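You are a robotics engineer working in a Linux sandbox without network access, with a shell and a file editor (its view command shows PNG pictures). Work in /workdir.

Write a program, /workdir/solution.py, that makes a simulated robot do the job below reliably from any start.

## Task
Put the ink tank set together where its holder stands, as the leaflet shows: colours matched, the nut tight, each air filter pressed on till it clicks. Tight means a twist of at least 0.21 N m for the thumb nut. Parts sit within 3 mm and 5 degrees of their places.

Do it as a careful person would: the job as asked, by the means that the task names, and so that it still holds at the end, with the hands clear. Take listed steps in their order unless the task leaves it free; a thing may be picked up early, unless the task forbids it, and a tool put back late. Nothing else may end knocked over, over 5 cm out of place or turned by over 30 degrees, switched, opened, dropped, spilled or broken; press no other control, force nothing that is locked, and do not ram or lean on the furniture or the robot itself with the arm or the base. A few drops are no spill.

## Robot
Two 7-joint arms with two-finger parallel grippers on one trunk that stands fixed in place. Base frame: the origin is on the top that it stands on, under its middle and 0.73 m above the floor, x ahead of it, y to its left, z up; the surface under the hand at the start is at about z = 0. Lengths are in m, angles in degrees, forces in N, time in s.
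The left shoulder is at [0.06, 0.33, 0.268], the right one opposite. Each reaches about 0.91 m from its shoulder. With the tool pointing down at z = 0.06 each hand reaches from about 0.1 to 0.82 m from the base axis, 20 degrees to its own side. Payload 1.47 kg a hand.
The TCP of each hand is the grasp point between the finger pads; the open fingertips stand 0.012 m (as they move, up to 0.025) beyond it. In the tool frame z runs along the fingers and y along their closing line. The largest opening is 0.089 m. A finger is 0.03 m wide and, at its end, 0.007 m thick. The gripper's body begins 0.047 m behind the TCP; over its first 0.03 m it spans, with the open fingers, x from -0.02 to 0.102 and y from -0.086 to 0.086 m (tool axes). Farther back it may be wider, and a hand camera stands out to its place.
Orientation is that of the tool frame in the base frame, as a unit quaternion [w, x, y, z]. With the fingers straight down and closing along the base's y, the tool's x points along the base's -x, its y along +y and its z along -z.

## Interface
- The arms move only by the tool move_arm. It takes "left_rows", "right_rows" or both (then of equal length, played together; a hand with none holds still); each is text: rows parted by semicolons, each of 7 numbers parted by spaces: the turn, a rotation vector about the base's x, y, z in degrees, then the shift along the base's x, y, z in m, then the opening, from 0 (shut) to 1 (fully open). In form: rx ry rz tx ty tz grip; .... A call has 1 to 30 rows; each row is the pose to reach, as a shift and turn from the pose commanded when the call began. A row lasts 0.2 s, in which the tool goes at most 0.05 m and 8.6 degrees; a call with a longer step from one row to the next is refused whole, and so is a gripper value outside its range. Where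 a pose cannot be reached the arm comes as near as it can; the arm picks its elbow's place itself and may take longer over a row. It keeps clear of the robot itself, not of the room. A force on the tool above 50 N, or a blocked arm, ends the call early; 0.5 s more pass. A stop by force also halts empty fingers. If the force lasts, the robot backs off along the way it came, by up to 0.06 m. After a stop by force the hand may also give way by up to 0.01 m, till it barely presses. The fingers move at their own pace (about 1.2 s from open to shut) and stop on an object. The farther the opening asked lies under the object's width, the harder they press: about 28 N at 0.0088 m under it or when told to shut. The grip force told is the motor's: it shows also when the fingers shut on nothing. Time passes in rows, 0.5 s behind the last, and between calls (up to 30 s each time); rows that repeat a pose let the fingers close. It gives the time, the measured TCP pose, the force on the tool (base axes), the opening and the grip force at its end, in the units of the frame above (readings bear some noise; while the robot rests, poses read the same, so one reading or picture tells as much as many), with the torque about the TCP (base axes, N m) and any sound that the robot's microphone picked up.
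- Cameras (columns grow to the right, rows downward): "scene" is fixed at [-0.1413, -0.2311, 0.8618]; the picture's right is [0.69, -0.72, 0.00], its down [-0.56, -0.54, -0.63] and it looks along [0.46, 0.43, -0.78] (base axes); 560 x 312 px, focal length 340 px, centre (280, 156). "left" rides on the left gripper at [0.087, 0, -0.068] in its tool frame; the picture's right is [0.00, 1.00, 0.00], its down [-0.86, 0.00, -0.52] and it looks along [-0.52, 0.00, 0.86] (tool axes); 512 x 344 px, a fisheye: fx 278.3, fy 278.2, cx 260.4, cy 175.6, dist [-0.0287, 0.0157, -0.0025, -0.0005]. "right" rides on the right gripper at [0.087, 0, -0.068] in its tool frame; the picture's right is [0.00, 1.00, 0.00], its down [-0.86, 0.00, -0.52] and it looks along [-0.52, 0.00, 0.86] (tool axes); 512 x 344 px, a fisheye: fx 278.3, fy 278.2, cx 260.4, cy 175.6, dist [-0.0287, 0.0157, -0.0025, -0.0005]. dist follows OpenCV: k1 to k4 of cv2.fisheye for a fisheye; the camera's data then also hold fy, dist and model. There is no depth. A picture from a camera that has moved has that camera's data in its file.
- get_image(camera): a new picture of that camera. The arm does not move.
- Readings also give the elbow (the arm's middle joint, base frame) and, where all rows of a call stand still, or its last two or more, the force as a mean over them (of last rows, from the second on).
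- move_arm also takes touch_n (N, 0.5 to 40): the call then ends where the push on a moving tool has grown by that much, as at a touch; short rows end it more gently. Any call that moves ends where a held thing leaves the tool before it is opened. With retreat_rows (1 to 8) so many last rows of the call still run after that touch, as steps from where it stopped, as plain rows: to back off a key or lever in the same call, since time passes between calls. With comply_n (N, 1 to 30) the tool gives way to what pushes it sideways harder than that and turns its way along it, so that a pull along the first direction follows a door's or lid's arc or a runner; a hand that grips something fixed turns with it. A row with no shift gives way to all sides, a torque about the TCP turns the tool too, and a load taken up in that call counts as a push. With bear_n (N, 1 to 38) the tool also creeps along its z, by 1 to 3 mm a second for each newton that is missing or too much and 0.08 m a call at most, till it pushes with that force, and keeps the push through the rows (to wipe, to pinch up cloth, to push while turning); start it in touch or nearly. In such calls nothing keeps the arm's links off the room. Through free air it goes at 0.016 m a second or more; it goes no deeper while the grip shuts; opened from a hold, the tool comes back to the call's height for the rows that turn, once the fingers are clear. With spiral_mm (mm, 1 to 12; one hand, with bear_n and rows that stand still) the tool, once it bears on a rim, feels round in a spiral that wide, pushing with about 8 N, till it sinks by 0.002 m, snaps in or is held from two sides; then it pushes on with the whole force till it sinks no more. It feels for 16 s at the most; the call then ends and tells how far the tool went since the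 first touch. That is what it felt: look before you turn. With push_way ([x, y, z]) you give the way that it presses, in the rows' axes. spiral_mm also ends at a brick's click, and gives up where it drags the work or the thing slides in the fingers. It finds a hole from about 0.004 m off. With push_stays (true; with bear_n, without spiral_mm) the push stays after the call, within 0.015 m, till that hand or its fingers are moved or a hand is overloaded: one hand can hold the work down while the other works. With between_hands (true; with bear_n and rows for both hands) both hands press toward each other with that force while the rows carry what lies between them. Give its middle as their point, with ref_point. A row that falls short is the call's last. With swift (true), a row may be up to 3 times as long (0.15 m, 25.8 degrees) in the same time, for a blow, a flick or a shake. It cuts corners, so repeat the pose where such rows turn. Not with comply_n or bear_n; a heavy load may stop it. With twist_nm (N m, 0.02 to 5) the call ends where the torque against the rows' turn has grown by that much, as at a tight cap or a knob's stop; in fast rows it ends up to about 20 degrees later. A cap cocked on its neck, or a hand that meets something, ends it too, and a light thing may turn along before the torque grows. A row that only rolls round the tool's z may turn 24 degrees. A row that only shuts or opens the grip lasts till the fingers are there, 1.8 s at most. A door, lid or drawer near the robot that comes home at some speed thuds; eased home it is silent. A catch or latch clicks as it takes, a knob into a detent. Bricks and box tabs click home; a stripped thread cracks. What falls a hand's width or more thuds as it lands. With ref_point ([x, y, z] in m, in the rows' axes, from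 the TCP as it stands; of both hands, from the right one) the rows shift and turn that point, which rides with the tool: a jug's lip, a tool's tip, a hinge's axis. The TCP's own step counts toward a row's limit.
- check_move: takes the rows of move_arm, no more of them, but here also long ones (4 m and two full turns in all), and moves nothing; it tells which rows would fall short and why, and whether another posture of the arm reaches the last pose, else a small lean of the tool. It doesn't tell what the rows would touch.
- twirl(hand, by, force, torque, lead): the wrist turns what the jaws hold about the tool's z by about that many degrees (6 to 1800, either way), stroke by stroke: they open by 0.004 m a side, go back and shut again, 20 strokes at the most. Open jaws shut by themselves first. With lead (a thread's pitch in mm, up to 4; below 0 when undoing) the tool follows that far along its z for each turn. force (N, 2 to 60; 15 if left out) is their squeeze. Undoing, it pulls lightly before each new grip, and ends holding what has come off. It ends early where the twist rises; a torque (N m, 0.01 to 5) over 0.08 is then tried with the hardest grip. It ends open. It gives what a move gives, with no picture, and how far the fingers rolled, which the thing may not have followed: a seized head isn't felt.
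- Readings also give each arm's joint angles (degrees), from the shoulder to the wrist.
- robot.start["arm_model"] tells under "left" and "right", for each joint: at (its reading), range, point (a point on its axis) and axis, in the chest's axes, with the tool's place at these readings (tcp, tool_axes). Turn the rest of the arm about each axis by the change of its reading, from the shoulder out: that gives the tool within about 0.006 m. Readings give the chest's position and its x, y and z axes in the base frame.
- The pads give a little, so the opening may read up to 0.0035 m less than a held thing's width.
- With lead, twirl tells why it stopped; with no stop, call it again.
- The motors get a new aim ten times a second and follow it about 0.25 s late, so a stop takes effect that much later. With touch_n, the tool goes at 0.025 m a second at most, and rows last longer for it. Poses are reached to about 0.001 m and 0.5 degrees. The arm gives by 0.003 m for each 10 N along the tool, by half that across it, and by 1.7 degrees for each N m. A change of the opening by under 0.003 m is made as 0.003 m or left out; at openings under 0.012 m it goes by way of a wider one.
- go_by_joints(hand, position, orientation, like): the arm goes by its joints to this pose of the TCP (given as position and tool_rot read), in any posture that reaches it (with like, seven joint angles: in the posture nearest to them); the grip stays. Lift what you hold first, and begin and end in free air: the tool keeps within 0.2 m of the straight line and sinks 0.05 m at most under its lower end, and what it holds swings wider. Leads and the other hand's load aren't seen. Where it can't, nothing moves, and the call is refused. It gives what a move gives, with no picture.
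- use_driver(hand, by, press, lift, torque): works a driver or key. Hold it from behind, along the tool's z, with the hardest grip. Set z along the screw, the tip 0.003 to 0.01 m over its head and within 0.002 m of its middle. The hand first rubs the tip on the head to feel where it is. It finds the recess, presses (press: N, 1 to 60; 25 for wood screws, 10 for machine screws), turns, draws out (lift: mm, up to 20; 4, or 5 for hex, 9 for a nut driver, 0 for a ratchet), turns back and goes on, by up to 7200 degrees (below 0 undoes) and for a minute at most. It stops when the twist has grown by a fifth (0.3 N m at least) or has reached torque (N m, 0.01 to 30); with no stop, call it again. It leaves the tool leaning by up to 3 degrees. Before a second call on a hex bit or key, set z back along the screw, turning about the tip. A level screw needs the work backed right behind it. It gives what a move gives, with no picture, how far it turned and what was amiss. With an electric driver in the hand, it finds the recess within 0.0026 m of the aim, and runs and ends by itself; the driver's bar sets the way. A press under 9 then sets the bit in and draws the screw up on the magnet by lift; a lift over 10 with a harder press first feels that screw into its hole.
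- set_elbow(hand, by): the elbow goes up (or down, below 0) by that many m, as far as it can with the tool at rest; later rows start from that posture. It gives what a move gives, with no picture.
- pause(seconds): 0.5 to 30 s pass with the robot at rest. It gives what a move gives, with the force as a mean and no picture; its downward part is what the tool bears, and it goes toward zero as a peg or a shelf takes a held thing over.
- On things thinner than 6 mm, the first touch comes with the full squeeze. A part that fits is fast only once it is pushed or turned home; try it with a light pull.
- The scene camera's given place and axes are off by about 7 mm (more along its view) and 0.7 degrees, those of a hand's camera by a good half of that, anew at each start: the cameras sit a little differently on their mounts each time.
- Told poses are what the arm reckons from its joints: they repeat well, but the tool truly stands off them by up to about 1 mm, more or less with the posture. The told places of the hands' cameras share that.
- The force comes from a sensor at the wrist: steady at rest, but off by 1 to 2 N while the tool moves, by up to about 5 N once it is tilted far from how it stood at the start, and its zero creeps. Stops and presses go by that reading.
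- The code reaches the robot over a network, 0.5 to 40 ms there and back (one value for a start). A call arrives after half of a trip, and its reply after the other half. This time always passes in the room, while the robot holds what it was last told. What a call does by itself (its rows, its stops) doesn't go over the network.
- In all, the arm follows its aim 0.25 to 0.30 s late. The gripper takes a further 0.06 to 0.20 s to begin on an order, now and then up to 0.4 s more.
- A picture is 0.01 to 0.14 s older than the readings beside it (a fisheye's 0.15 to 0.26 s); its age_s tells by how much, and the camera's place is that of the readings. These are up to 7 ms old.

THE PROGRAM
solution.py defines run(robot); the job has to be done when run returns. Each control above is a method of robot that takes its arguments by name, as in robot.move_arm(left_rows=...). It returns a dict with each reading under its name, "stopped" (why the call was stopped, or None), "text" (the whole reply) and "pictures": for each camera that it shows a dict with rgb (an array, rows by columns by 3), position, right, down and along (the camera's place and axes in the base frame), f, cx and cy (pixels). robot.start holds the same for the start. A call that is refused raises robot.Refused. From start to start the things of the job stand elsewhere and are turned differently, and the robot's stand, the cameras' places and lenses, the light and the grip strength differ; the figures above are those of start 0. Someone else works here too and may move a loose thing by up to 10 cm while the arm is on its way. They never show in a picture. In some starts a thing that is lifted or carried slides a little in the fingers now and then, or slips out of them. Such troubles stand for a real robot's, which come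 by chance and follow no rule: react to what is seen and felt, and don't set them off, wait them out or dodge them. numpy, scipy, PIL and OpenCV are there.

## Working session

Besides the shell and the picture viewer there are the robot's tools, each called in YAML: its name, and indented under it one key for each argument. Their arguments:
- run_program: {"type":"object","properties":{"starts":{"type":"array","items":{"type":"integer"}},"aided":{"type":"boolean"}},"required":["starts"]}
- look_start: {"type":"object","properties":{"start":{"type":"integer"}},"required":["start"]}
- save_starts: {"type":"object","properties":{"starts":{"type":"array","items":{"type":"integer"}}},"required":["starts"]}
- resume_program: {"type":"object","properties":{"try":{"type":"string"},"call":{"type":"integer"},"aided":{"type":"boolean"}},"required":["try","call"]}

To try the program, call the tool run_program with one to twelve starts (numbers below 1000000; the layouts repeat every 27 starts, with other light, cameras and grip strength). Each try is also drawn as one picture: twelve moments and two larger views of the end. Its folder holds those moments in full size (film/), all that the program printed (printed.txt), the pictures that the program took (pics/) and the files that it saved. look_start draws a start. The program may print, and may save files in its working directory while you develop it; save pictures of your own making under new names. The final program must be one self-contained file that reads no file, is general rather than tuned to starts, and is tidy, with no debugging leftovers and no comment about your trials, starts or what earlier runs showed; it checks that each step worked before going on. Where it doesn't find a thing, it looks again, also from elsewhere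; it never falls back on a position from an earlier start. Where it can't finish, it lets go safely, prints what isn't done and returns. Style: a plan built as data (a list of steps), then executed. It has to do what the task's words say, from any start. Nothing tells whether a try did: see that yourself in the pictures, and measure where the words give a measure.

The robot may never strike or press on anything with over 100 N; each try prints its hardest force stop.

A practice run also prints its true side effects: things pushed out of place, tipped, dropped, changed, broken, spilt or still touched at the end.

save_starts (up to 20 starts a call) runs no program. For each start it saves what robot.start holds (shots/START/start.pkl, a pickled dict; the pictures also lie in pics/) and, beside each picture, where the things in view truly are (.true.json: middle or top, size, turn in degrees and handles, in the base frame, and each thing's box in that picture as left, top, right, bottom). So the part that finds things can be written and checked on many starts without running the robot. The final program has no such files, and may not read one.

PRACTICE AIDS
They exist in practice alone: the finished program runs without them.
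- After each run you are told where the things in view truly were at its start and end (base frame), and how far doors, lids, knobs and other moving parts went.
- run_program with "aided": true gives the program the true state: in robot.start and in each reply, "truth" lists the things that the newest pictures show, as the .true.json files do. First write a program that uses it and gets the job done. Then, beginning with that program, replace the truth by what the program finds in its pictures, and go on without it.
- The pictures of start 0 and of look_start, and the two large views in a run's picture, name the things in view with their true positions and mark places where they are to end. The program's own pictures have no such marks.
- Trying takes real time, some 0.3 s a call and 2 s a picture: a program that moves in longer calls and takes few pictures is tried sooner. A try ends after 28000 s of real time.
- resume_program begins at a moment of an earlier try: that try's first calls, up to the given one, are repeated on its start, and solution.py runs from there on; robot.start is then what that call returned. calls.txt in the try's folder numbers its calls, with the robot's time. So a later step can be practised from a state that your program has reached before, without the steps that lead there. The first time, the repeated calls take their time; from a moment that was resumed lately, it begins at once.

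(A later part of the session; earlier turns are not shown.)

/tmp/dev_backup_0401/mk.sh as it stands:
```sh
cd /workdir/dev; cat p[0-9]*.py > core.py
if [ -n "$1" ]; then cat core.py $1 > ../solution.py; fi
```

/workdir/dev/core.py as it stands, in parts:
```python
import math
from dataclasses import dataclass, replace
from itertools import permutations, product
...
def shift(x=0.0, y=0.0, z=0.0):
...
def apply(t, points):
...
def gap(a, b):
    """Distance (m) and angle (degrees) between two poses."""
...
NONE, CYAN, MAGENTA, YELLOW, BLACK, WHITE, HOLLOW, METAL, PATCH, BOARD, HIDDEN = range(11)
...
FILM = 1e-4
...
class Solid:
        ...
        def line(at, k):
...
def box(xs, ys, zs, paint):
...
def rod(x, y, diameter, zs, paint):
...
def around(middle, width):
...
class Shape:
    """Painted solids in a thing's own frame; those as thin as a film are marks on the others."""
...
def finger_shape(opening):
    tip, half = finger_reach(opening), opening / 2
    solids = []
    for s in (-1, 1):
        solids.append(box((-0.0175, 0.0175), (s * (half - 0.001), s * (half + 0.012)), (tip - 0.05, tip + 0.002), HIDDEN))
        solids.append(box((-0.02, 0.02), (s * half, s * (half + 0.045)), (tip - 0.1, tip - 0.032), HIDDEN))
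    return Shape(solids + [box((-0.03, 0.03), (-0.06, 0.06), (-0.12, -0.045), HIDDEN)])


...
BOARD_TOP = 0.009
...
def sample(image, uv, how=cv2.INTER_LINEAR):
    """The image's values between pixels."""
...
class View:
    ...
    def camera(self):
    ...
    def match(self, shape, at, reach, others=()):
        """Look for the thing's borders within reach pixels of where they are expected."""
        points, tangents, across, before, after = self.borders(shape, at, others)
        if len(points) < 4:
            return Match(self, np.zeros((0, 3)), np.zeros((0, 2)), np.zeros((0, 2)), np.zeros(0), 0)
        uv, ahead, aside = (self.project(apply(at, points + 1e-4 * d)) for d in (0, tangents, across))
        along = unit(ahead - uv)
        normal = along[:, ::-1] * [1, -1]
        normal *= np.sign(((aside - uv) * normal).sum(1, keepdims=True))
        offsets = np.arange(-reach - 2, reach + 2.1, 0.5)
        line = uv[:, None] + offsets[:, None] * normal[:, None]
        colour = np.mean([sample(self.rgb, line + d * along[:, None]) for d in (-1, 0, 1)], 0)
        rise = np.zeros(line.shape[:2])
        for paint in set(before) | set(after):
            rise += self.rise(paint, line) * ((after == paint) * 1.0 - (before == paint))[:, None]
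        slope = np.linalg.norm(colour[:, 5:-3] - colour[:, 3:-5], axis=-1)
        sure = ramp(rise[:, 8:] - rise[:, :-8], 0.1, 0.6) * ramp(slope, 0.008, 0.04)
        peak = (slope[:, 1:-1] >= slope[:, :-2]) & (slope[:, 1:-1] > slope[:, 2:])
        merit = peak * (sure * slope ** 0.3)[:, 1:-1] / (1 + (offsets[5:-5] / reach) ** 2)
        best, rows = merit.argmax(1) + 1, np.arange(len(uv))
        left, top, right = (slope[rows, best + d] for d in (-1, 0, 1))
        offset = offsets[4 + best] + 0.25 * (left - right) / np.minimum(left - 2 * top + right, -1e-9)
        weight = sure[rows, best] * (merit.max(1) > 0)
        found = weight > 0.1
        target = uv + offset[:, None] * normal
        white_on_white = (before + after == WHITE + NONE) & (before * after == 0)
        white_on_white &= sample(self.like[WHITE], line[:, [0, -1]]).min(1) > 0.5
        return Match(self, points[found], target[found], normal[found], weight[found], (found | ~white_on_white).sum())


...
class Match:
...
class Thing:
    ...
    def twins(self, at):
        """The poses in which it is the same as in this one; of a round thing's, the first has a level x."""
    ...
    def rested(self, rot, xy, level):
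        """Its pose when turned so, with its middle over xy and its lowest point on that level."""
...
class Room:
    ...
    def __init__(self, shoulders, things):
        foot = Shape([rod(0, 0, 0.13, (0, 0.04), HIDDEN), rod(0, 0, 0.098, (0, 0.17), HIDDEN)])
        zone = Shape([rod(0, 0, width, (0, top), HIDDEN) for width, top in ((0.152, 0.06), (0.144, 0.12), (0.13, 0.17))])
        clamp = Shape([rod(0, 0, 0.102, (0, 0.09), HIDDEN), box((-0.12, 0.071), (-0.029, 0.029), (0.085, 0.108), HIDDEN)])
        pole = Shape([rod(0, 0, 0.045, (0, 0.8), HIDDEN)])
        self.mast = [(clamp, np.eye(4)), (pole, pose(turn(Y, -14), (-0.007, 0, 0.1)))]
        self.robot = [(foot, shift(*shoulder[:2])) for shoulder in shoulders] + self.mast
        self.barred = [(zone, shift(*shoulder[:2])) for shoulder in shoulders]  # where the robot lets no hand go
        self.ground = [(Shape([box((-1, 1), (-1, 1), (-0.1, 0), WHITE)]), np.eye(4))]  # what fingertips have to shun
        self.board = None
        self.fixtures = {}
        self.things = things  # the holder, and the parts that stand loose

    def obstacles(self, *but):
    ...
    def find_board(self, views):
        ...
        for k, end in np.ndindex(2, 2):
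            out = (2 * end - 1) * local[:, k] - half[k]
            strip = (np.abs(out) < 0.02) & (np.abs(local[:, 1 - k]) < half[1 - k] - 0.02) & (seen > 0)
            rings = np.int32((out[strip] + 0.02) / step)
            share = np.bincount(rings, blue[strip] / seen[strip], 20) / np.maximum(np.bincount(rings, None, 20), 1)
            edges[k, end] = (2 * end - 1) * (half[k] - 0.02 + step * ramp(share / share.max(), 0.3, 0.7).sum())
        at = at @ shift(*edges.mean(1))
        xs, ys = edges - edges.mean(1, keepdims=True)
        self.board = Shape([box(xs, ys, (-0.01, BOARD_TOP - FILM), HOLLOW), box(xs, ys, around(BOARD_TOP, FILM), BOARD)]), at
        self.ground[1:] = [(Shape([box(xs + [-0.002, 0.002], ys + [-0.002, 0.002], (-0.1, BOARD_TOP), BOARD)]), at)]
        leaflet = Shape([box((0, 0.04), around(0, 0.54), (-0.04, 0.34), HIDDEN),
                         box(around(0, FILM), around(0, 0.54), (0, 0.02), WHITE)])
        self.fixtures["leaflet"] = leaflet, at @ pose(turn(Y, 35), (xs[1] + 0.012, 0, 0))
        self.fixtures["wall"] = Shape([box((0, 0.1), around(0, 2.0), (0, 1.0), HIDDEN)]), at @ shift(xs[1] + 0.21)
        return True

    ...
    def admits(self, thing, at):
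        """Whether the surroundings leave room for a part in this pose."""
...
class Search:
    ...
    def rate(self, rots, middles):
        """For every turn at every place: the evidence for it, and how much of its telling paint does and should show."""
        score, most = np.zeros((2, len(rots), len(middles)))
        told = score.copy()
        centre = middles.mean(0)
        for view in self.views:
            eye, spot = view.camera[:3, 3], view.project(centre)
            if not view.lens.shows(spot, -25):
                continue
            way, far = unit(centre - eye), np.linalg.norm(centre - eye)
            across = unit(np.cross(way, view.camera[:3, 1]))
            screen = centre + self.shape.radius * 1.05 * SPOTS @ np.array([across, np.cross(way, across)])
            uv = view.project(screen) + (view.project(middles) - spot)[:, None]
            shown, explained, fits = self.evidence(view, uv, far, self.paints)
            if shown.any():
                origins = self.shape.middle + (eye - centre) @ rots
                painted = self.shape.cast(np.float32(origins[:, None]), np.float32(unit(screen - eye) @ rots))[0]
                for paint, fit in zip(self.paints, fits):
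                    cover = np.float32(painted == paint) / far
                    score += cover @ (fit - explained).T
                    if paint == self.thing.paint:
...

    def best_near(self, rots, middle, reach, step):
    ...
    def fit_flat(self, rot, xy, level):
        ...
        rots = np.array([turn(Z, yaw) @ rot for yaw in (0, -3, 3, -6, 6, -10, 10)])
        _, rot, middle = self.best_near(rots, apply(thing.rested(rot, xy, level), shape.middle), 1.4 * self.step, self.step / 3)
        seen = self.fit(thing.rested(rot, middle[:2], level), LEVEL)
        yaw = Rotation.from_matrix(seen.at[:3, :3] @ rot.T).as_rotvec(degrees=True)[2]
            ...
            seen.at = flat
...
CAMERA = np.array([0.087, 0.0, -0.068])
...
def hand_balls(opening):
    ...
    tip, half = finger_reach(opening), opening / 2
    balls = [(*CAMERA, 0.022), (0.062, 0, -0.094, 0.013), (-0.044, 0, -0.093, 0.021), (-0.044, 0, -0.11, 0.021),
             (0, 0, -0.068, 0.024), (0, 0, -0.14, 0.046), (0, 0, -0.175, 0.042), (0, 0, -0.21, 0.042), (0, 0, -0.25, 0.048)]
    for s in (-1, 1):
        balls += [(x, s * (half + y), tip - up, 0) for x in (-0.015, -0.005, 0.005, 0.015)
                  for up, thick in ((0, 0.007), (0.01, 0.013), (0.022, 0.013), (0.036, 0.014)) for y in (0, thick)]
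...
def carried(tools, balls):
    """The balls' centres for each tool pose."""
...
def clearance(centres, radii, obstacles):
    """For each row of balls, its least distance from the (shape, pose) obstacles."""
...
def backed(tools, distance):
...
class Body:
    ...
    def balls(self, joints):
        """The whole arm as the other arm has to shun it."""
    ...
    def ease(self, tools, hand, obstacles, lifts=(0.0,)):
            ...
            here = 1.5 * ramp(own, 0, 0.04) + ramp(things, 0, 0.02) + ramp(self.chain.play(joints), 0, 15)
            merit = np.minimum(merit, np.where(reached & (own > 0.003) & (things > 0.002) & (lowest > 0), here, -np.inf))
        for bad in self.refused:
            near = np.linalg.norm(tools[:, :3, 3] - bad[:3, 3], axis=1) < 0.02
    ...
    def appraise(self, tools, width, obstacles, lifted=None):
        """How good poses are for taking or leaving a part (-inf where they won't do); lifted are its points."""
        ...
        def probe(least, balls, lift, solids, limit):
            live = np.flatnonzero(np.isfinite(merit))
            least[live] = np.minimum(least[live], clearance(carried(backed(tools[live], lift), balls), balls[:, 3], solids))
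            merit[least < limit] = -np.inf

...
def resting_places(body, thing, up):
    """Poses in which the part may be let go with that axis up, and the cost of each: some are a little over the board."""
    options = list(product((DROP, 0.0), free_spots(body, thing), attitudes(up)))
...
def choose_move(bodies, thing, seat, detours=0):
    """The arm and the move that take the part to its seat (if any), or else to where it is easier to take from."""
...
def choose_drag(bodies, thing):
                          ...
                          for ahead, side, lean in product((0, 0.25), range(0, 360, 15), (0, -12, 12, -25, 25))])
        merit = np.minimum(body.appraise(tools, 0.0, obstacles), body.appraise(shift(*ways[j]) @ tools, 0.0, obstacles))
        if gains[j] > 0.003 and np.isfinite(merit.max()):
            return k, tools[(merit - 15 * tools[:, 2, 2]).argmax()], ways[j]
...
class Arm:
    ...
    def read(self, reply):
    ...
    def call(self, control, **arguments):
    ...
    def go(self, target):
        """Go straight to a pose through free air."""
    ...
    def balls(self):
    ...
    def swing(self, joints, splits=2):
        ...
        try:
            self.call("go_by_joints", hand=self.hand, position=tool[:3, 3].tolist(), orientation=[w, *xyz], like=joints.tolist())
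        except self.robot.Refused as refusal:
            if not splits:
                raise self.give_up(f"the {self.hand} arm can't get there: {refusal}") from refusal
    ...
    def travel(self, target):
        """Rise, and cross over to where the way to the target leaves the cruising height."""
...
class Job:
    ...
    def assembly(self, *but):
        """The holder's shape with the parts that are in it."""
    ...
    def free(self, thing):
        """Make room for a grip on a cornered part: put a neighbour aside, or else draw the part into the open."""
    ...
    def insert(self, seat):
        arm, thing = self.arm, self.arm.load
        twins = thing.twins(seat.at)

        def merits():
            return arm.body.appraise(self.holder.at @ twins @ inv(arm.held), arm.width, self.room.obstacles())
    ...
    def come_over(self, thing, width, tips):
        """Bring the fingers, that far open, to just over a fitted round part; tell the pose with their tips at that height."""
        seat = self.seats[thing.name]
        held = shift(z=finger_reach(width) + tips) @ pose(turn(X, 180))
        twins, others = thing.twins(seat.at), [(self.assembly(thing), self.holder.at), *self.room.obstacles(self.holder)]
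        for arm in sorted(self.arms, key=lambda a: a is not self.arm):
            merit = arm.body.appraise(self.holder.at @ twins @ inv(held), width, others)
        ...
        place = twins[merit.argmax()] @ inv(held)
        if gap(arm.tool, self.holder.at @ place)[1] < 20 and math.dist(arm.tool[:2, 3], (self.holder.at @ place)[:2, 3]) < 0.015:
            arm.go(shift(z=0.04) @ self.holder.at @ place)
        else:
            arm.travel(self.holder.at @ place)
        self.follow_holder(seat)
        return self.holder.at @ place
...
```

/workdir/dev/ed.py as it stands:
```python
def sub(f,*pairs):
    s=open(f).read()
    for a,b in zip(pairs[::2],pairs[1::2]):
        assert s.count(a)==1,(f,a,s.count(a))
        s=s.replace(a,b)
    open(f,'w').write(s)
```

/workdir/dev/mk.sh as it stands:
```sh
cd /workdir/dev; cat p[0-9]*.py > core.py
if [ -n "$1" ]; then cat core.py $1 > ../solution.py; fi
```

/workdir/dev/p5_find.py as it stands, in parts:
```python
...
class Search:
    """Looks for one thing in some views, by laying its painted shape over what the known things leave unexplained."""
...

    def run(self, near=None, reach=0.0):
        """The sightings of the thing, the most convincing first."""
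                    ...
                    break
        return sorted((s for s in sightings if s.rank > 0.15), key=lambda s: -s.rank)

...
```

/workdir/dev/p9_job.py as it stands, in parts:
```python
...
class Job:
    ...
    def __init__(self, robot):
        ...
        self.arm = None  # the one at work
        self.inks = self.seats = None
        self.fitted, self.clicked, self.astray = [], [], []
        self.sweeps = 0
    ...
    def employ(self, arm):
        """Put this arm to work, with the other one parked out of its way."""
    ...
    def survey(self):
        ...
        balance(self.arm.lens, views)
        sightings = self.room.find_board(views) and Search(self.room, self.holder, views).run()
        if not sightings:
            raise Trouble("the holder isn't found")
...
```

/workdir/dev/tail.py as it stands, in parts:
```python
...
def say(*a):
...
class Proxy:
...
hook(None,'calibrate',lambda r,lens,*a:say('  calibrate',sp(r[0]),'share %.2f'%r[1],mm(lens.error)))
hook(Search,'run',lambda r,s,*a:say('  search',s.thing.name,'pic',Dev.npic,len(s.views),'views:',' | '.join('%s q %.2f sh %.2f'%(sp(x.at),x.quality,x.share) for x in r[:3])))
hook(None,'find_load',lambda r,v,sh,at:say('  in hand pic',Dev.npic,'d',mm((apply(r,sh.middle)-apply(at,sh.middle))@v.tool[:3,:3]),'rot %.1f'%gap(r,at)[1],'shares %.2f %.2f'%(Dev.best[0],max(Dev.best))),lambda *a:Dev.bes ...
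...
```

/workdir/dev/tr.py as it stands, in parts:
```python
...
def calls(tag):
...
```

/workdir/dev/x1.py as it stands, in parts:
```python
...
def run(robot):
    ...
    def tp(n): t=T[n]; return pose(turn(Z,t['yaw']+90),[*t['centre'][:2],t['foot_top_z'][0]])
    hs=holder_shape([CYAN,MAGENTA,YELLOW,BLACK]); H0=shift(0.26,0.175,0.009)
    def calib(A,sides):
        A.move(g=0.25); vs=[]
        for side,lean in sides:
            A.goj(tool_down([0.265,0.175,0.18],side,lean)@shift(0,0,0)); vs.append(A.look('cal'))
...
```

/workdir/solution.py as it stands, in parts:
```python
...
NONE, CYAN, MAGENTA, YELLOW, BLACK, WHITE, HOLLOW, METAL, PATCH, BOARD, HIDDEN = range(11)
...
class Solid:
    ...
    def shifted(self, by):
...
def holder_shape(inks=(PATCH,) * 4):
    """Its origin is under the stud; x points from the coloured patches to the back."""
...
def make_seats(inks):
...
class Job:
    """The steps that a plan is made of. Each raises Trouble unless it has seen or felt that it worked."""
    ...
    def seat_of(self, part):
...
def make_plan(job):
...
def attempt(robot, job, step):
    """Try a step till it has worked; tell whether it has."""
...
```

```bash
cd /workdir/dev; python3 - <<'E'
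from ed import sub
sub('p5_find.py','def run(self, near=None, reach=0.0):','def run(self, near=None, reach=0.0, least=0.15):','if s.rank > 0.15), key','if s.rank >= least), key')
sub('p9_job.py','Search(self.room, self.holder, views).run()\n','Search(self.room, self.holder, views).run(least=0.0)\n')
E
sh mk.sh; grep -h "no longer" ../runs/01[2357]*/log.txt | cut -c12- | sort | uniq -c; grep -l "no longer" ../runs/01[2357]*/log.txt; grep -n -A3 "no longer" ../runs/015*/log.txt | cut -c1-200 | head -40
```

```text
      1 TROUBLE the black filter is no longer where it was
      1 TROUBLE the black tank is no longer where it was
      6 TROUBLE the holder is no longer where it was
      1 TROUBLE the magenta filter is no longer where it was
      3 TROUBLE the magenta tank is no longer where it was
      8 TROUBLE the thumb nut is no longer where it was
      1 TROUBLE the yellow filter is no longer where it was
      2 TROUBLE the yellow tank is no longer where it was
../runs/013_start28/log.txt
../runs/013_start29/log.txt
../runs/013_start31/log.txt
../runs/013_start32/log.txt
../runs/013_start42/log.txt
../runs/015_start45/log.txt
../runs/017_start60/log.txt
../runs/017_start64/log.txt
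../runs/017_start66/log.txt
../runs/017_start67/log.txt
../runs/017_start69/log.txt
../runs/015_start45/log.txt:134: 238   390 TROUBLE the magenta tank is no longer where it was
../runs/015_start45/log.txt-135- 239   391     . move_arm  [418.0 363.7 171.4] F [-0.3, 0.2, 0.0] op 0.0624   
../runs/015_start45/log.txt-136- 248   401   search magenta tank pic 64 3 views: [331.9 311.3 25.6] tilt 90.0 yaw 5.6 q 1.00 sh 0.86
../runs/015_start45/log.txt-137- 257   412   search magenta tank pic 67 3 views: [332.0 312.0 25.6] tilt 90.0 yaw 5.7 q 0.99 sh 0.91
```

```bash
cd /workdir/dev; awk 'length>120{print FILENAME":"FNR": "length}' p[0-9]*.py; python3 -m pyflakes core.py 2>&1 | head; python3 - <<'E'
import re,ast
src=open('core.py').read(); t=ast.parse(src)
names=[n.name for n in ast.walk(t) if isinstance(n,(ast.FunctionDef,ast.ClassDef))]
names+=[x.id for n in t.body if isinstance(n,ast.Assign) for tg in n.targets for x in ast.walk(tg) if isinstance(x,ast.Name)]
for n in names:
    if len(re.findall(r'\b'+n+r'\b',src))<2 and not n.startswith('__'): print('unused',n)
E
```

```text
p2_shapes.py:143: 122
p5_find.py:78: 121
p5_find.py:79: 122
p5_find.py:142: 125
p5_find.py:201: 121
p5_find.py:246: 128
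p6_plan.py:20: 124
p6_plan.py:129: 121
p6_plan.py:144: 124
p6_plan.py:244: 122
p6_plan.py:310: 122
p8_arm.py:109: 129
p9_job.py:320: 127
p9_job.py:323: 121
p9_job.py:332: 129
python3.13: No module named pyflakes
```

```bash
cd /workdir/dev; python3 - <<'E'
from ed import sub
sub('p0_head.py','import math\n','''"""Put the ink tank set together in its holder: tanks, clamp bar, thumb nut and air filters.

Every part is a painted model that is fitted to the hand camera's pictures; the holder serves to calibrate that camera.
A part is gripped as it has to go in, or else first stood on a free spot. Each step makes sure by sight, touch or sound
that it has worked, and is tried again from a new look if it hasn't. The plan is at the end of the file.
"""
import math
''')
sub('p2_shapes.py','''        solids.append(box((-0.0175, 0.0175), (s * (half - 0.001), s * (half + 0.012)), (tip - 0.05, tip + 0.002), HIDDEN))
        solids.append(box((-0.02, 0.02), (s * half, s * (half + 0.045)), (tip - 0.1, tip - 0.032), HIDDEN))
''','''        solids += [box((-0.0175, 0.0175), (s * (half - 0.001), s * (half + 0.012)), (tip - 0.05, tip + 0.002), HIDDEN),
                   box((-0.02, 0.02), (s * half, s * (half + 0.045)), (tip - 0.1, tip - 0.032), HIDDEN)]
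''')
sub('p4_vision.py','''        white_on_white = (before + after == WHITE + NONE) & (before * after == 0)
        white_on_white &= sample(self.like[WHITE], line[:, [0, -1]]).min(1) > 0.5
        return Match(self, points[found], target[found], normal[found], weight[found], (found | ~white_on_white).sum())
''','''        white_outline = (np.minimum(before, after) == NONE) & (np.maximum(before, after) == WHITE)
        faint = white_outline & (sample(self.like[WHITE], line[:, [0, -1]]).min(1) > 0.5)
        return Match(self, points[found], target[found], normal[found], weight[found], (found | ~faint).sum())
''')
sub('p5_find.py','''        zone = Shape([rod(0, 0, width, (0, top), HIDDEN) for width, top in ((0.152, 0.06), (0.144, 0.12), (0.13, 0.17))])
        clamp = Shape([rod(0, 0, 0.102, (0, 0.09), HIDDEN), box((-0.12, 0.071), (-0.029, 0.029), (0.085, 0.108), HIDDEN)])
''','''        zone = Shape([rod(0, 0, wide, (0, top), HIDDEN) for wide, top in ((0.152, 0.06), (0.144, 0.12), (0.13, 0.17))])
        clamp = Shape([rod(0, 0, 0.102, (0, 0.09), HIDDEN), box((-0.12, 0.071), around(0, 0.058), (0.085, 0.108), HIDDEN)])
'''.replace("        clamp = Shape([rod(0, 0, 0.102, (0, 0.09), HIDDEN), box(","        clamp = Shape([rod(0, 0, 0.102, (0, 0.09), HIDDEN),\n                       box("),
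'''        self.board = Shape([box(xs, ys, (-0.01, BOARD_TOP - FILM), HOLLOW), box(xs, ys, around(BOARD_TOP, FILM), BOARD)]), at
''','''        self.board = Shape([box(xs, ys, (-0.01, BOARD_TOP - FILM), HOLLOW),
                            box(xs, ys, around(BOARD_TOP, FILM), BOARD)]), at
''',
'''"""For every turn at every place: the evidence for it, and how much of its telling paint does and should show."""''',
'''"""For each turn at each place: the evidence for it, and how much of its telling paint does and should show."""''',
'''        _, rot, middle = self.best_near(rots, apply(thing.rested(rot, xy, level), shape.middle), 1.4 * self.step, self.step / 3)
''','''        middle = apply(thing.rested(rot, xy, level), shape.middle)
        _, rot, middle = self.best_near(rots, middle, 1.4 * self.step, self.step / 3)
''')
sub('p6_plan.py','''    balls = [(*CAMERA, 0.022), (0.062, 0, -0.094, 0.013), (-0.044, 0, -0.093, 0.021), (-0.044, 0, -0.11, 0.021),
             (0, 0, -0.068, 0.024), (0, 0, -0.14, 0.046), (0, 0, -0.175, 0.042), (0, 0, -0.21, 0.042), (0, 0, -0.25, 0.048)]
''','''    balls = [(*CAMERA, 0.022), (0.062, 0, -0.094, 0.013), (-0.044, 0, -0.093, 0.021), (-0.044, 0, -0.11, 0.021),
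             (0, 0, -0.068, 0.024), (0, 0, -0.14, 0.046), (0, 0, -0.175, 0.042), (0, 0, -0.21, 0.042),
             (0, 0, -0.25, 0.048)]
''',
'''            merit = np.minimum(merit, np.where(reached & (own > 0.003) & (things > 0.002) & (lowest > 0), here, -np.inf))
''','''            free = reached & (own > 0.003) & (things > 0.002) & (lowest > 0)
            merit = np.minimum(merit, np.where(free, here, -np.inf))
''',
'''            least[live] = np.minimum(least[live], clearance(carried(backed(tools[live], lift), balls), balls[:, 3], solids))
''','''            centres = carried(backed(tools[live], lift), balls)
            least[live] = np.minimum(least[live], clearance(centres, balls[:, 3], solids))
''',
'''"""Poses in which the part may be let go with that axis up, and the cost of each: some are a little over the board."""''',
'''"""Poses in which the part may be let go with that axis up, and their costs: some are a little over the board."""''',
'''        merit = np.minimum(body.appraise(tools, 0.0, obstacles), body.appraise(shift(*ways[j]) @ tools, 0.0, obstacles))
''','''        merit = body.appraise(np.array([tools, shift(*ways[j]) @ tools]), 0.0, obstacles).min(0)
''')
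sub('p8_arm.py','''            self.call("go_by_joints", hand=self.hand, position=tool[:3, 3].tolist(), orientation=[w, *xyz], like=joints.tolist())
''','''            self.call("go_by_joints", hand=self.hand, position=tool[:3, 3].tolist(), orientation=[w, *xyz],
                      like=joints.tolist())
''')
sub('p9_job.py','''"""Bring the fingers, that far open, to just over a fitted round part; tell the pose with their tips at that height."""''',
'''"""Bring the fingers, that far open, over a fitted round part; tell the pose with their tips at that height."""''',
'''        twins, others = thing.twins(seat.at), [(self.assembly(thing), self.holder.at), *self.room.obstacles(self.holder)]
''','''        twins = thing.twins(seat.at)
        others = [(self.assembly(thing), self.holder.at), *self.room.obstacles(self.holder)]
''',
'''        if gap(arm.tool, self.holder.at @ place)[1] < 20 and math.dist(arm.tool[:2, 3], (self.holder.at @ place)[:2, 3]) < 0.015:
            arm.go(shift(z=0.04) @ self.holder.at @ place)
        else:
            arm.travel(self.holder.at @ place)
''','''        tool = self.holder.at @ place
        if gap(arm.tool, tool)[1] < 20 and math.dist(arm.tool[:2, 3], tool[:2, 3]) < 0.015:
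            arm.go(shift(z=0.04) @ tool)
        else:
            arm.travel(tool)
''')
E
sh mk.sh; awk 'length>120{print FILENAME":"FNR": "length": "$0}' p[0-9]*.py; python3 -c "import core"; python3 - <<'E'
import re
L=open('/workdir/dev/core.py').read().split('\n')
for i,l in enumerate(L):
    if l.startswith('# -----') or re.match(r'(def|class|@)',l):
        k=0
        while L[i-1-k]=='' : k+=1
        if not (k==2 or L[i-1].startswith('@') or (k==1 and L[i-2].startswith('# ---'))): print(i+1,k,l[:70])
E
```

```text
p6_plan.py:313: 122:     now, *later = (clearance(points + share * ways[:, None], np.zeros(len(points)), solids) for share in (0, 0.3, 0.6, 1))
15 1 # ---------------------------------------------------------------- pos
155 1 # ---------------------------------------------------------------- sha
625 3 # ---------------------------------------------------------------- the
```

```bash
cd /workdir/dev; python3 - <<'E'
from ed import sub
sub('p6_plan.py','''    now, *later = (clearance(points + share * ways[:, None], np.zeros(len(points)), solids) for share in (0, 0.3, 0.6, 1))
''','''    now, *later = (clearance(points + part * ways[:, None], np.zeros(len(points)), solids) for part in (0, 0.3, 0.6, 1))
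''')
import re,glob
for k,f in enumerate(sorted(glob.glob('p[0-9]*.py'))):
    s=open(f).read().strip('\n')+'\n'
    s=re.sub(r'\n+(# -{20,})',r'\n\n\n\1',s)
    open(f,'w').write(('\n\n' if k else '')+s)
E
sh mk.sh; awk 'length>120{print FILENAME":"FNR": "length": "$0}' p[0-9]*.py; python3 -c "import core"; grep -n -B3 -A2 "^# -----" core.py | head -50; wc core.py
```

```text
13-from scipy.spatial.transform import Rotation
14-
15-
16:# ---------------------------------------------------------------- poses
17-
18-X, Y, Z = np.eye(3)
--
69-    return pose(turn(Z, side) @ turn(Y, -lean) @ np.diag([1.0, -1.0, -1.0]), at)
70-
71-
72:# ---------------------------------------------------------------- kinematics
73-
74-class Chain:
--
154-        return q, there & (self.play(q) > 0)
155-
156-
157:# ---------------------------------------------------------------- shapes
158-
159-NONE, CYAN, MAGENTA, YELLOW, BLACK, WHITE, HOLLOW, METAL, PATCH, BOARD, HIDDEN = range(11)
--
300-    return Shape(solids + [box((-0.03, 0.03), (-0.06, 0.06), (-0.12, -0.045), HIDDEN)])
301-
302-
303:# ---------------------------------------------------------------- the set's parts
304-
305-BOARD_TOP = 0.009
--
356-                  rod(0, 0, 0.0038, (0.0181, FILTER_HEIGHT), WHITE)], 0.002)
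357-
358-
359:# ---------------------------------------------------------------- pictures
360-
361-STILL = 1e-6  # the slack of what can't have changed
--
623-    return best
624-
625-
626:# ---------------------------------------------------------------- the room, and finding things in it
627-
628-AREA = np.array([[0.02, -0.32], [0.62, 0.70]])  # the part of the table that is worked on
--
928-        return self.share * ramp(self.quality, 0.1, 0.4)
929-
930-
931:# ---------------------------------------------------------------- the robot's body, and where it has room
932-
933-WIDEST = 0.0888
--
1119-        return best
 2005 11616 96566 core.py
```

```bash
cd /workdir/dev; grep -n "STEP\|TROUBLE\|DROP\|search\|  move " ../runs/017_start58/log.txt | sed -n 10,50p | cut -c1-170; sed -n 185,196p ../runs/017_start58/calls.txt | cut -c1-200; python3 - <<'E'
import pickle
a=pickle.load(open('/workdir/shots/4/start.pkl','rb')); print(a.keys())
E
```

```text
15:  43    60   search cyan filter pic 14 14 views: [288.8 -205.3 21.0] tilt 179.8 yaw 3.6 q 0.76 sh 0.60
16:  43    60   search magenta filter pic 14 14 views: [412.2 51.1 9.0] tilt 0.0 yaw 3.9 q 0.93 sh 0.93
17:  43    60   search yellow filter pic 14 14 views: [310.2 -89.3 9.0] tilt 0.0 yaw 5.6 q 0.76 sh 0.80
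18:  43    60   search black filter pic 14 14 views: [454.4 -78.6 9.0] tilt 0.0 yaw 1.9 q 0.83 sh 0.96 | [287.5 463.5 30.0] tilt 179.8 yaw -0.4 q 0.70 sh 0.20
19:  43    60 STEP put the cyan tank into its pocket
20:  52    92   search cyan tank pic 17 3 views: [351.7 307.2 9.0] tilt 0.0 yaw -20.0 q 0.90 sh 0.93
21:  52    92   move L merit 10.0 w 0.050 up None tool [351.7 307.2 83.6] tilt 180.0 yaw 70.0 held [0.0 0.0 74.6]
28:  61   109 DROP cyan tank way [315.2 283.4 226.0]
31:  63   112 TROUBLE the cyan tank slipped out of the fingers
33:  73   122   search cyan tank pic 21 3 views: [338.1 301.9 25.6] tilt 90.0 yaw -62.1 q 0.96 sh 0.93
34:  82   134   search cyan tank pic 24 3 views: [338.2 301.6 25.6] tilt 90.0 yaw -61.9 q 0.95 sh 0.91
35:  91   144   search cyan tank pic 27 3 views: [338.1 301.7 25.6] tilt 90.0 yaw -61.9 q 0.95 sh 0.91
36:  91   144   move L merit 9.4 w 0.050 up [0. 0. 1.] tool [380.7 324.4 40.0] tilt 150.0 yaw 28.1 held [-34.6 0.0 36.6]
45: 104   167   move L merit 10.0 w 0.050 up None tool [415.9 276.0 83.6] tilt 180.0 yaw 90.0 held [0.0 0.0 74.6]
56: 124   197   search cyan tank pic 34 3 views: [416.7 271.1 9.0] tilt 0.0 yaw -0.3 q 0.95 sh 0.94
57: 124   197   move L merit 10.0 w 0.050 up None tool [416.7 271.1 83.6] tilt 180.0 yaw 89.7 held [0.0 0.0 74.6]
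77: 145   230 STEP put the magenta tank into its pocket
78: 155   242   search magenta tank pic 41 3 views: [253.9 487.1 9.0] tilt 0.0 yaw -2.7 q 0.95 sh 0.95
79: 155   242   move L merit 9.6 w 0.050 up None tool [253.9 487.1 83.6] tilt 180.0 yaw 87.3 held [0.0 0.0 74.6]
87: 164   258 DROP magenta tank here [253.8 487.3 182.4]
90: 166   260 TROUBLE the magenta tank slipped out of the fingers
92: 176   271   search magenta tank pic 45 3 views: [277.6 488.0 33.7] tilt 90.0 yaw 96.3 q 0.98 sh 0.85
93: 185   284   search magenta tank pic 48 3 views: [276.8 488.3 33.7] tilt 90.0 yaw 96.0 q 0.98 sh 0.85
94: 194   295   search magenta tank pic 51 3 views: [276.9 488.3 33.7] tilt 90.0 yaw 96.1 q 0.94 sh 0.84
95: 194   295   move None
99: 209   323   search magenta tank pic 54 3 views: [277.0 487.3 33.7] tilt 90.0 yaw 96.0 q 0.95 sh 0.83
100: 209   323   move None
104: 224   351   search magenta tank pic 57 3 views: [277.1 485.4 33.7] tilt 90.0 yaw 96.9 q 0.98 sh 0.85
105: 224   351   move None
109: 239   379   search magenta tank pic 60 3 views: [277.1 484.2 33.7] tilt 90.0 yaw 97.4 q 0.97 sh 0.84
110: 239   379   move None
114: 254   407   search magenta tank pic 63 3 views: [277.4 483.6 33.7] tilt 90.0 yaw 97.0 q 0.97 sh 0.83
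115: 254   407   move None
119: 260   424 TROUBLE the magenta tank can't be taken as it has to go in
121: 270   437   search magenta tank pic 66 3 views: [277.6 482.8 33.7] tilt 90.0 yaw 97.6 q 0.98 sh 0.85
122: 270   437   move None
126: 285   466   search magenta tank pic 69 3 views: [277.8 480.5 33.7] tilt 90.0 yaw 98.9 q 0.97 sh 0.85
127: 285   466   move None
131: 300   494   search magenta tank pic 72 3 views: [278.2 478.1 33.7] tilt 90.0 yaw 100.8 q 0.99 sh 0.85
132: 300   494   move None
136: 315   523   search magenta tank pic 75 3 views: [278.5 475.6 33.7] tilt 90.0 yaw 102.6 q 0.98 sh 0.86
185 283.5 s get_image
186 285.2 s go_by_joints
187 286.2 s pause
188 286.3 s get_image
189 289.4 s go_by_joints
190 290.4 s pause
191 290.4 s get_image
192 293.8 s go_by_joints
193 294.8 s pause
194 294.9 s get_image
195 302.4 s go_by_joints
196 303.5 s move_arm
dict_keys(['stopped', 'text', 'clock', 'left_position', 'left_tool_rot', 'left_ft_force', 'left_wrist_torque', 'left_opening', 'left_grip_force', 'left_joint angles', 'left_elbow', 'right_position', 'right_tool_rot', 'right_ft_force', 'right_wrist_torque', 'right_opening', 'right_grip_force', 'right_joint angles', 'right_elbow', 'chest position', 'chest axes', 'pictures', 'arm_model'])
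```

```bash
cd /workdir/dev; cat > tail_resume2.py <<'E'

# ---- dev: go on from a moment of an earlier try of layout LAYOUT, with everything before FIRST fitted; stop after LAST
def run(robot):
    base=pickle.load(open(f'/workdir/shots/{LAYOUT}/start.pkl','rb'))
    o=robot.pause(seconds=.5); pics={h:robot.get_image(camera=h)['pictures'][h] for h in ('left','right')}
    class R: pass
    r=R(); r.Refused=robot.Refused; r.start=dict(o,arm_model=base['arm_model'],pictures=pics)
    for n in 'move_arm','pause','get_image','go_by_joints','twirl': setattr(r,n,getattr(robot,n))
    r=Proxy(r); job=Job(r); plan=make_plan(job); names=[s.arguments for s in plan]; k=names.index((FIRST,))
    S=make_seats((1,2,3,4)); allthings=dict(job.things)
    Job.assembly=lambda s,*but: Shape(holder_shape((1,2,3,4)).solids+[x.shifted(S[p.name].at[:3,3]) for p in s.fitted if p not in but for x in p.shape.solids],0.005)
    for s in plan[1:k]:
        t=allthings[s.arguments[0]]
        if t in job.room.things: job.room.things.remove(t); job.fitted.append(t); del job.things[t.name]
    job.holder.shape=job.assembly()
    attempt(r,job,plan[0])
    for t in job.fitted: t.at=job.seat_of(t); job.things[t.name]=t
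    for s in plan[k:names.index((LAST,))+1]: attempt(r,job,s)
    say('END')
E
sh mk.sh tail.py; (echo 'LAYOUT,FIRST,LAST=4,"magenta tank","black tank"'; cat tail_resume2.py) >> ../solution.py
```

```text
(no output)
```

resume_program:
  try: "017_start58"
  call: 194

```text
start 58: the program crashed; ended at 333 s after 34 calls; force stops 0; side effects: none; picture: runs/018_start58/film.png
truly, at the start (base frame, m): cyan ink tank middle [0.352, 0.307, 0.059], turned -110.0 degrees; magenta ink tank middle [0.254, 0.487, 0.059], turned -93.0 degrees; yellow ink tank middle [0.429, 0.415, 0.059], turned -137.0 degrees; black ink tank middle [0.324, 0.449, 0.059], turned -69.0 degrees; clamp bar middle [0.232, -0.065, 0.026], turned -90.0 degrees; cyan air filter middle [0.289, -0.209, 0.01], turned 3.0 degrees; magenta air filter middle [0.412, 0.051, 0.02], turned 125.0 degrees; yellow air filter middle [0.31, -0.09, 0.02], turned -33.0 degrees; black air filter middle [0.454, -0.079, 0.02], turned 146.0 degrees; thumb nut middle [0.147, 0.023, 0.014], turned 137.0 degrees; leaflet middle [0.642, 0.175, 0.133], turned -89.0 degrees; blue project board middle [0.355, 0.175, 0.011], turned -90.0 degrees; tank holder middle [0.262, 0.175, 0.064], turned -90.0 degrees
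truly, at the end (base frame, m): cyan ink tank middle [0.27, 0.254, 0.067], turned -90.0 degrees; magenta ink tank middle [0.327, 0.494, 0.034], turned -84.0 degrees; yellow ink tank middle [0.429, 0.415, 0.059], turned -137.0 degrees; black ink tank middle [0.324, 0.449, 0.059], turned -69.0 degrees; clamp bar middle [0.232, -0.065, 0.026], turned -90.0 degrees; cyan air filter middle [0.289, -0.209, 0.01], turned 3.0 degrees; magenta air filter middle [0.412, 0.051, 0.02], turned 125.0 degrees; yellow air filter middle [0.31, -0.09, 0.02], turned -33.0 degrees; black air filter middle [0.454, -0.079, 0.02], turned 146.0 degrees; thumb nut middle [0.147, 0.023, 0.014], turned 137.0 degrees; tank holder middle [0.262, 0.175, 0.064], turned -90.0 degrees; box of coloured card middle [-0.005, -0.63, 0.039], turned -180.0 degrees; blue project board middle [0.355, 0.175, 0.011], turned -90.0 degrees
Traceback (most recent call last):
  File "solution.py", line 2108, in run
    attempt(r,job,plan[0])
    ~~~~~~~^^^^^^^^^^^^^^^
  File "solution.py", line 2045, in w
    r=f(*a,**k)
  File "solution.py", line 2045, in w
    r=f(*a,**k)
  File "solution.py", line 1988, in attempt
    step.action(*step.arguments)
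    ~~~~~~~~~~~^^^^^^^^^^^^^^^^^
  File "solution.py", line 1859, in survey
    sightings = self.room.find_board(views) and Search(self.room, self.holder, views).run(least=0.0)
                                                ~~~~~~~~~~~~~~~~~~~~~~~~~~~~~~~~~~~~~~~~~^^^^^^^^^^^
  File "solution.py", line 2046, in w
    if after: after(r,*a,**k)
              ~~~~~^^^^^^^^^^
TypeError: <lambda>() got an unexpected keyword argument 'least'
```

```bash
cd /workdir/dev; python3 - <<'E'
from ed import sub
sub('tail.py',"lambda r,s,*a:say('  search'","lambda r,s,*a,**k:say('  search'")
E
sh mk.sh tail.py; (echo 'LAYOUT,FIRST,LAST=4,"magenta tank","black tank"'; cat tail_resume2.py) >> ../solution.py; grep -c "\*\*k:say('  search'" ../solution.py; python3 -m py_compile ../solution.py && echo ok
```

```text
1
ok
```

resume_program:
  try: "017_start58"
  call: 194

```text
start 58: the program crashed; ended at 481 s after 130 calls; force stops 0; side effects: none; picture: runs/019_start58/film.png
truly, at the start (base frame, m): cyan ink tank middle [0.352, 0.307, 0.059], turned -110.0 degrees; magenta ink tank middle [0.254, 0.487, 0.059], turned -93.0 degrees; yellow ink tank middle [0.429, 0.415, 0.059], turned -137.0 degrees; black ink tank middle [0.324, 0.449, 0.059], turned -69.0 degrees; clamp bar middle [0.232, -0.065, 0.026], turned -90.0 degrees; cyan air filter middle [0.289, -0.209, 0.01], turned 3.0 degrees; magenta air filter middle [0.412, 0.051, 0.02], turned 125.0 degrees; yellow air filter middle [0.31, -0.09, 0.02], turned -33.0 degrees; black air filter middle [0.454, -0.079, 0.02], turned 146.0 degrees; thumb nut middle [0.147, 0.023, 0.014], turned 137.0 degrees; leaflet middle [0.642, 0.175, 0.133], turned -89.0 degrees; blue project board middle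 [0.355, 0.175, 0.011], turned -90.0 degrees; tank holder middle [0.262, 0.175, 0.064], turned -90.0 degrees
truly, at the end (base frame, m): cyan ink tank middle [0.27, 0.254, 0.067], turned -90.0 degrees; magenta ink tank middle [0.327, 0.494, 0.034], turned -84.0 degrees; yellow ink tank middle [0.429, 0.415, 0.059], turned -137.0 degrees; black ink tank middle [0.324, 0.449, 0.059], turned -69.0 degrees; clamp bar middle [0.232, -0.065, 0.026], turned -90.0 degrees; cyan air filter middle [0.289, -0.209, 0.01], turned 3.0 degrees; magenta air filter middle [0.412, 0.051, 0.02], turned 125.0 degrees; yellow air filter middle [0.31, -0.09, 0.02], turned -33.0 degrees; black air filter middle [0.454, -0.079, 0.02], turned 146.0 degrees; thumb nut middle [0.147, 0.023, 0.014], turned 137.0 degrees; tank holder middle [0.262, 0.175, 0.064], turned -90.0 degrees; blue project board middle [0.355, 0.175, 0.011], turned -90.0 degrees; leaflet middle [0.642, 0.175, 0.133], turned -89.0 degrees; box of coloured card middle [-0.005, -0.63, 0.039], turned -180.0 degrees
find the holder and the parts: the holder's patches can't be read
find the holder and the parts: the holder's patches can't be read
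find the holder and the parts: the holder's patches can't be read
Traceback (most recent call last):
  File "solution.py", line 2109, in run
    for t in job.fitted: t.at=job.seat_of(t); job.things[t.name]=t
                              ~~~~~~~~~~~^^^
  File "solution.py", line 1669, in seat_of
    return self.holder.at @ self.seats[part.name].at
                            ~~~~~~~~~~^^^^^^^^^^^
TypeError: 'NoneType' object is not subscriptable
```

```bash
cd /workdir/dev; python3 - <<'E'
from ed import sub
sub('p9_job.py','''        self.seats = None
        self.employ(self.arms[0])''','''        self.seats, self.holder.shape = None, holder_shape()
        self.employ(self.arms[0])''')
sub('tail_resume2.py','''    Job.assembly=lambda s,*but: Shape(holder_shape((1,2,3,4)).solids+[x.shifted(S[p.name].at[:3,3]) for p in s.fitted if p not in but for x in p.shape.solids],0.005)
''','''    hs=holder_shape
    def full(inks,*but): return Shape(hs(inks).solids+[x.shifted(S[p.name].at[:3,3]) for p in job.fitted if p not in but for x in p.shape.solids],0.005)
    Job.assembly=lambda s,*but: full(s.inks,*but); globals()['holder_shape']=lambda: full((PATCH,)*4)
''','''    job.holder.shape=job.assembly()
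    attempt(r,job,plan[0])
''','''    if not attempt(r,job,plan[0]): return
''')
E
sh mk.sh tail.py; (echo 'LAYOUT,FIRST,LAST=4,"magenta tank","black tank"'; cat tail_resume2.py) >> ../solution.py; python3 -m py_compile ../solution.py && echo ok; head -12 ../runs/019_start58/log.txt | cut -c1-160
```

```text
ok
   0     0 STEP find the holder and the parts
  31   334   board ('[358.6 178.1 0.0] tilt 0.0 yaw 0.0', '[171.2 370.5 9.0]')
  31   334   search holder pic 10 10 views: [263.5 179.0 17.5] tilt 0.1 yaw 0.0 q 0.75 sh 0.65
  43   352   search holder pic 14 4 views: [258.4 174.4 9.0] tilt 0.0 yaw 0.3 q 0.72 sh 0.25
  43   352   calibrate [259.7 175.3 9.0] tilt 0.0 yaw 0.1 share 0.82 [3.6 -1.2 9.7 -0.7 1.3 -0.2]
  43   352   calibrate [279.8 175.2 9.0] tilt 0.0 yaw -179.9 share 0.35 [3.4 -0.6 8.8 0.3 1.8 0.2]
  43   352 TROUBLE the holder's patches can't be read
  73   400   board ('[355.7 176.8 0.0] tilt 0.0 yaw 0.0', '[169.2 369.2 9.0]')
  73   400   search holder pic 24 10 views: [259.7 175.7 9.0] tilt 0.0 yaw -0.0 q 0.81 sh 0.73
  85   416   search holder pic 28 4 views: [259.8 173.4 6.7] tilt 2.0 yaw -0.1 q 0.75 sh 0.27
  85   416   calibrate [259.6 175.3 9.0] tilt 0.0 yaw 0.1 share 0.84 [3.6 -1.2 9.5 -0.7 1.3 -0.2]
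  85   416   calibrate [279.7 175.2 9.0] tilt 0.0 yaw -179.9 share 0.34 [3.5 -0.7 8.9 0.2 1.5 0.0]
```

resume_program:
  try: "017_start58"
  call: 194

```text
start 58: the program ran to its end; ended at 619 s after 205 calls; force stops 0; side effects: none; picture: runs/020_start58/film.png
truly, at the start (base frame, m): cyan ink tank middle [0.352, 0.307, 0.059], turned -110.0 degrees; magenta ink tank middle [0.254, 0.487, 0.059], turned -93.0 degrees; yellow ink tank middle [0.429, 0.415, 0.059], turned -137.0 degrees; black ink tank middle [0.324, 0.449, 0.059], turned -69.0 degrees; clamp bar middle [0.232, -0.065, 0.026], turned -90.0 degrees; cyan air filter middle [0.289, -0.209, 0.01], turned 3.0 degrees; magenta air filter middle [0.412, 0.051, 0.02], turned 125.0 degrees; yellow air filter middle [0.31, -0.09, 0.02], turned -33.0 degrees; black air filter middle [0.454, -0.079, 0.02], turned 146.0 degrees; thumb nut middle [0.147, 0.023, 0.014], turned 137.0 degrees; leaflet middle [0.642, 0.175, 0.133], turned -89.0 degrees; blue project board middle [0.355, 0.175, 0.011], turned -90.0 degrees; tank holder middle [0.262, 0.175, 0.064], turned -90.0 degrees
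truly, at the end (base frame, m): cyan ink tank middle [0.27, 0.254, 0.067], turned -90.0 degrees; magenta ink tank middle [0.27, 0.211, 0.067], turned -90.0 degrees; yellow ink tank middle [0.271, 0.139, 0.067], turned -90.0 degrees; black ink tank middle [0.27, 0.096, 0.067], turned -90.0 degrees; clamp bar middle [0.232, -0.065, 0.026], turned -90.0 degrees; magenta air filter middle [0.412, 0.051, 0.02], turned 125.0 degrees; yellow air filter middle [0.31, -0.09, 0.02], turned -33.0 degrees; black air filter middle [0.454, -0.079, 0.02], turned 146.0 degrees; thumb nut middle [0.147, 0.023, 0.014], turned 137.0 degrees; tank holder middle [0.262, 0.175, 0.064], turned -90.0 degrees; blue project board middle [0.355, 0.175, 0.011], turned -90.0 degrees; leaflet middle [0.642, 0.175, 0.133], turned -89.0 degrees; box of coloured card middle [-0.005, -0.63, 0.039], turned -180.0 degrees
```

```bash
cd /workdir/dev; grep -n "STEP\|TROUBLE\|put down\|  move \|seated\|END" ../runs/020_start58/log.txt | cut -c1-170; cat ../runs/020_start58/printed.txt
```

```text
1:   0     0 STEP find the holder and the parts
18:  43   352 STEP put the magenta tank into its pocket
20:  52   387   move None
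22:  61   399   move L merit 10.0 w 0.050 up [0. 0. 1.] tool [323.5 449.2 95.6] tilt 180.0 yaw 110.7 held [0.0 0.0 86.6]
30:  71   422   move L merit 10.0 w 0.050 up None tool [415.7 194.8 83.6] tilt 180.0 yaw -90.0 held [-0.0 -0.0 74.6]
37:  79   436   put down [415.0 194.8 9.2] tilt 0.4 yaw 0.2
39:  88   447   move L merit 9.6 w 0.034 up [0. 0. 1.] tool [328.4 493.8 47.8] tilt 140.0 yaw 6.2 held [-30.6 -0.0 44.1]
48: 101   468   move L merit 10.0 w 0.050 up None tool [335.7 494.7 83.6] tilt 180.0 yaw 45.0 held [0.0 0.0 74.6]
56: 110   486   put down [335.8 495.3 9.1] tilt 0.3 yaw -45.2
58: 119   497   move L merit 10.0 w 0.050 up None tool [335.9 494.4 83.6] tilt 180.0 yaw 44.6 held [0.0 0.0 74.6]
77: 140   531   seated magenta tank 0.0 [0.77]
78: 140   531 STEP put the yellow tank into its pocket
80: 150   543   move L merit 10.0 w 0.050 up None tool [428.6 414.7 83.6] tilt 180.0 yaw 42.4 held [0.0 0.0 74.6]
99: 171   577   seated yellow tank 0.0 [0.85]
100: 171   577 STEP put the black tank into its pocket
102: 181   588   move L merit 10.0 w 0.050 up None tool [415.3 195.8 83.6] tilt 180.0 yaw -89.8 held [-0.0 -0.0 74.6]
121: 202   619   seated black tank 0.0 [0.88]
122: 202   619 END
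```

```bash
cd /workdir/dev; sh mk.sh tail.py; python3 -m py_compile ../solution.py && echo ok; tail -3 ../solution.py
```

```text
ok
_run=run
def run(robot):
    _run(Proxy(robot)); say('END pics',Dev.npic,'cpu %.0f'%time.process_time(),'MB',__import__('resource').getrusage(0).ru_maxrss//1024)
```

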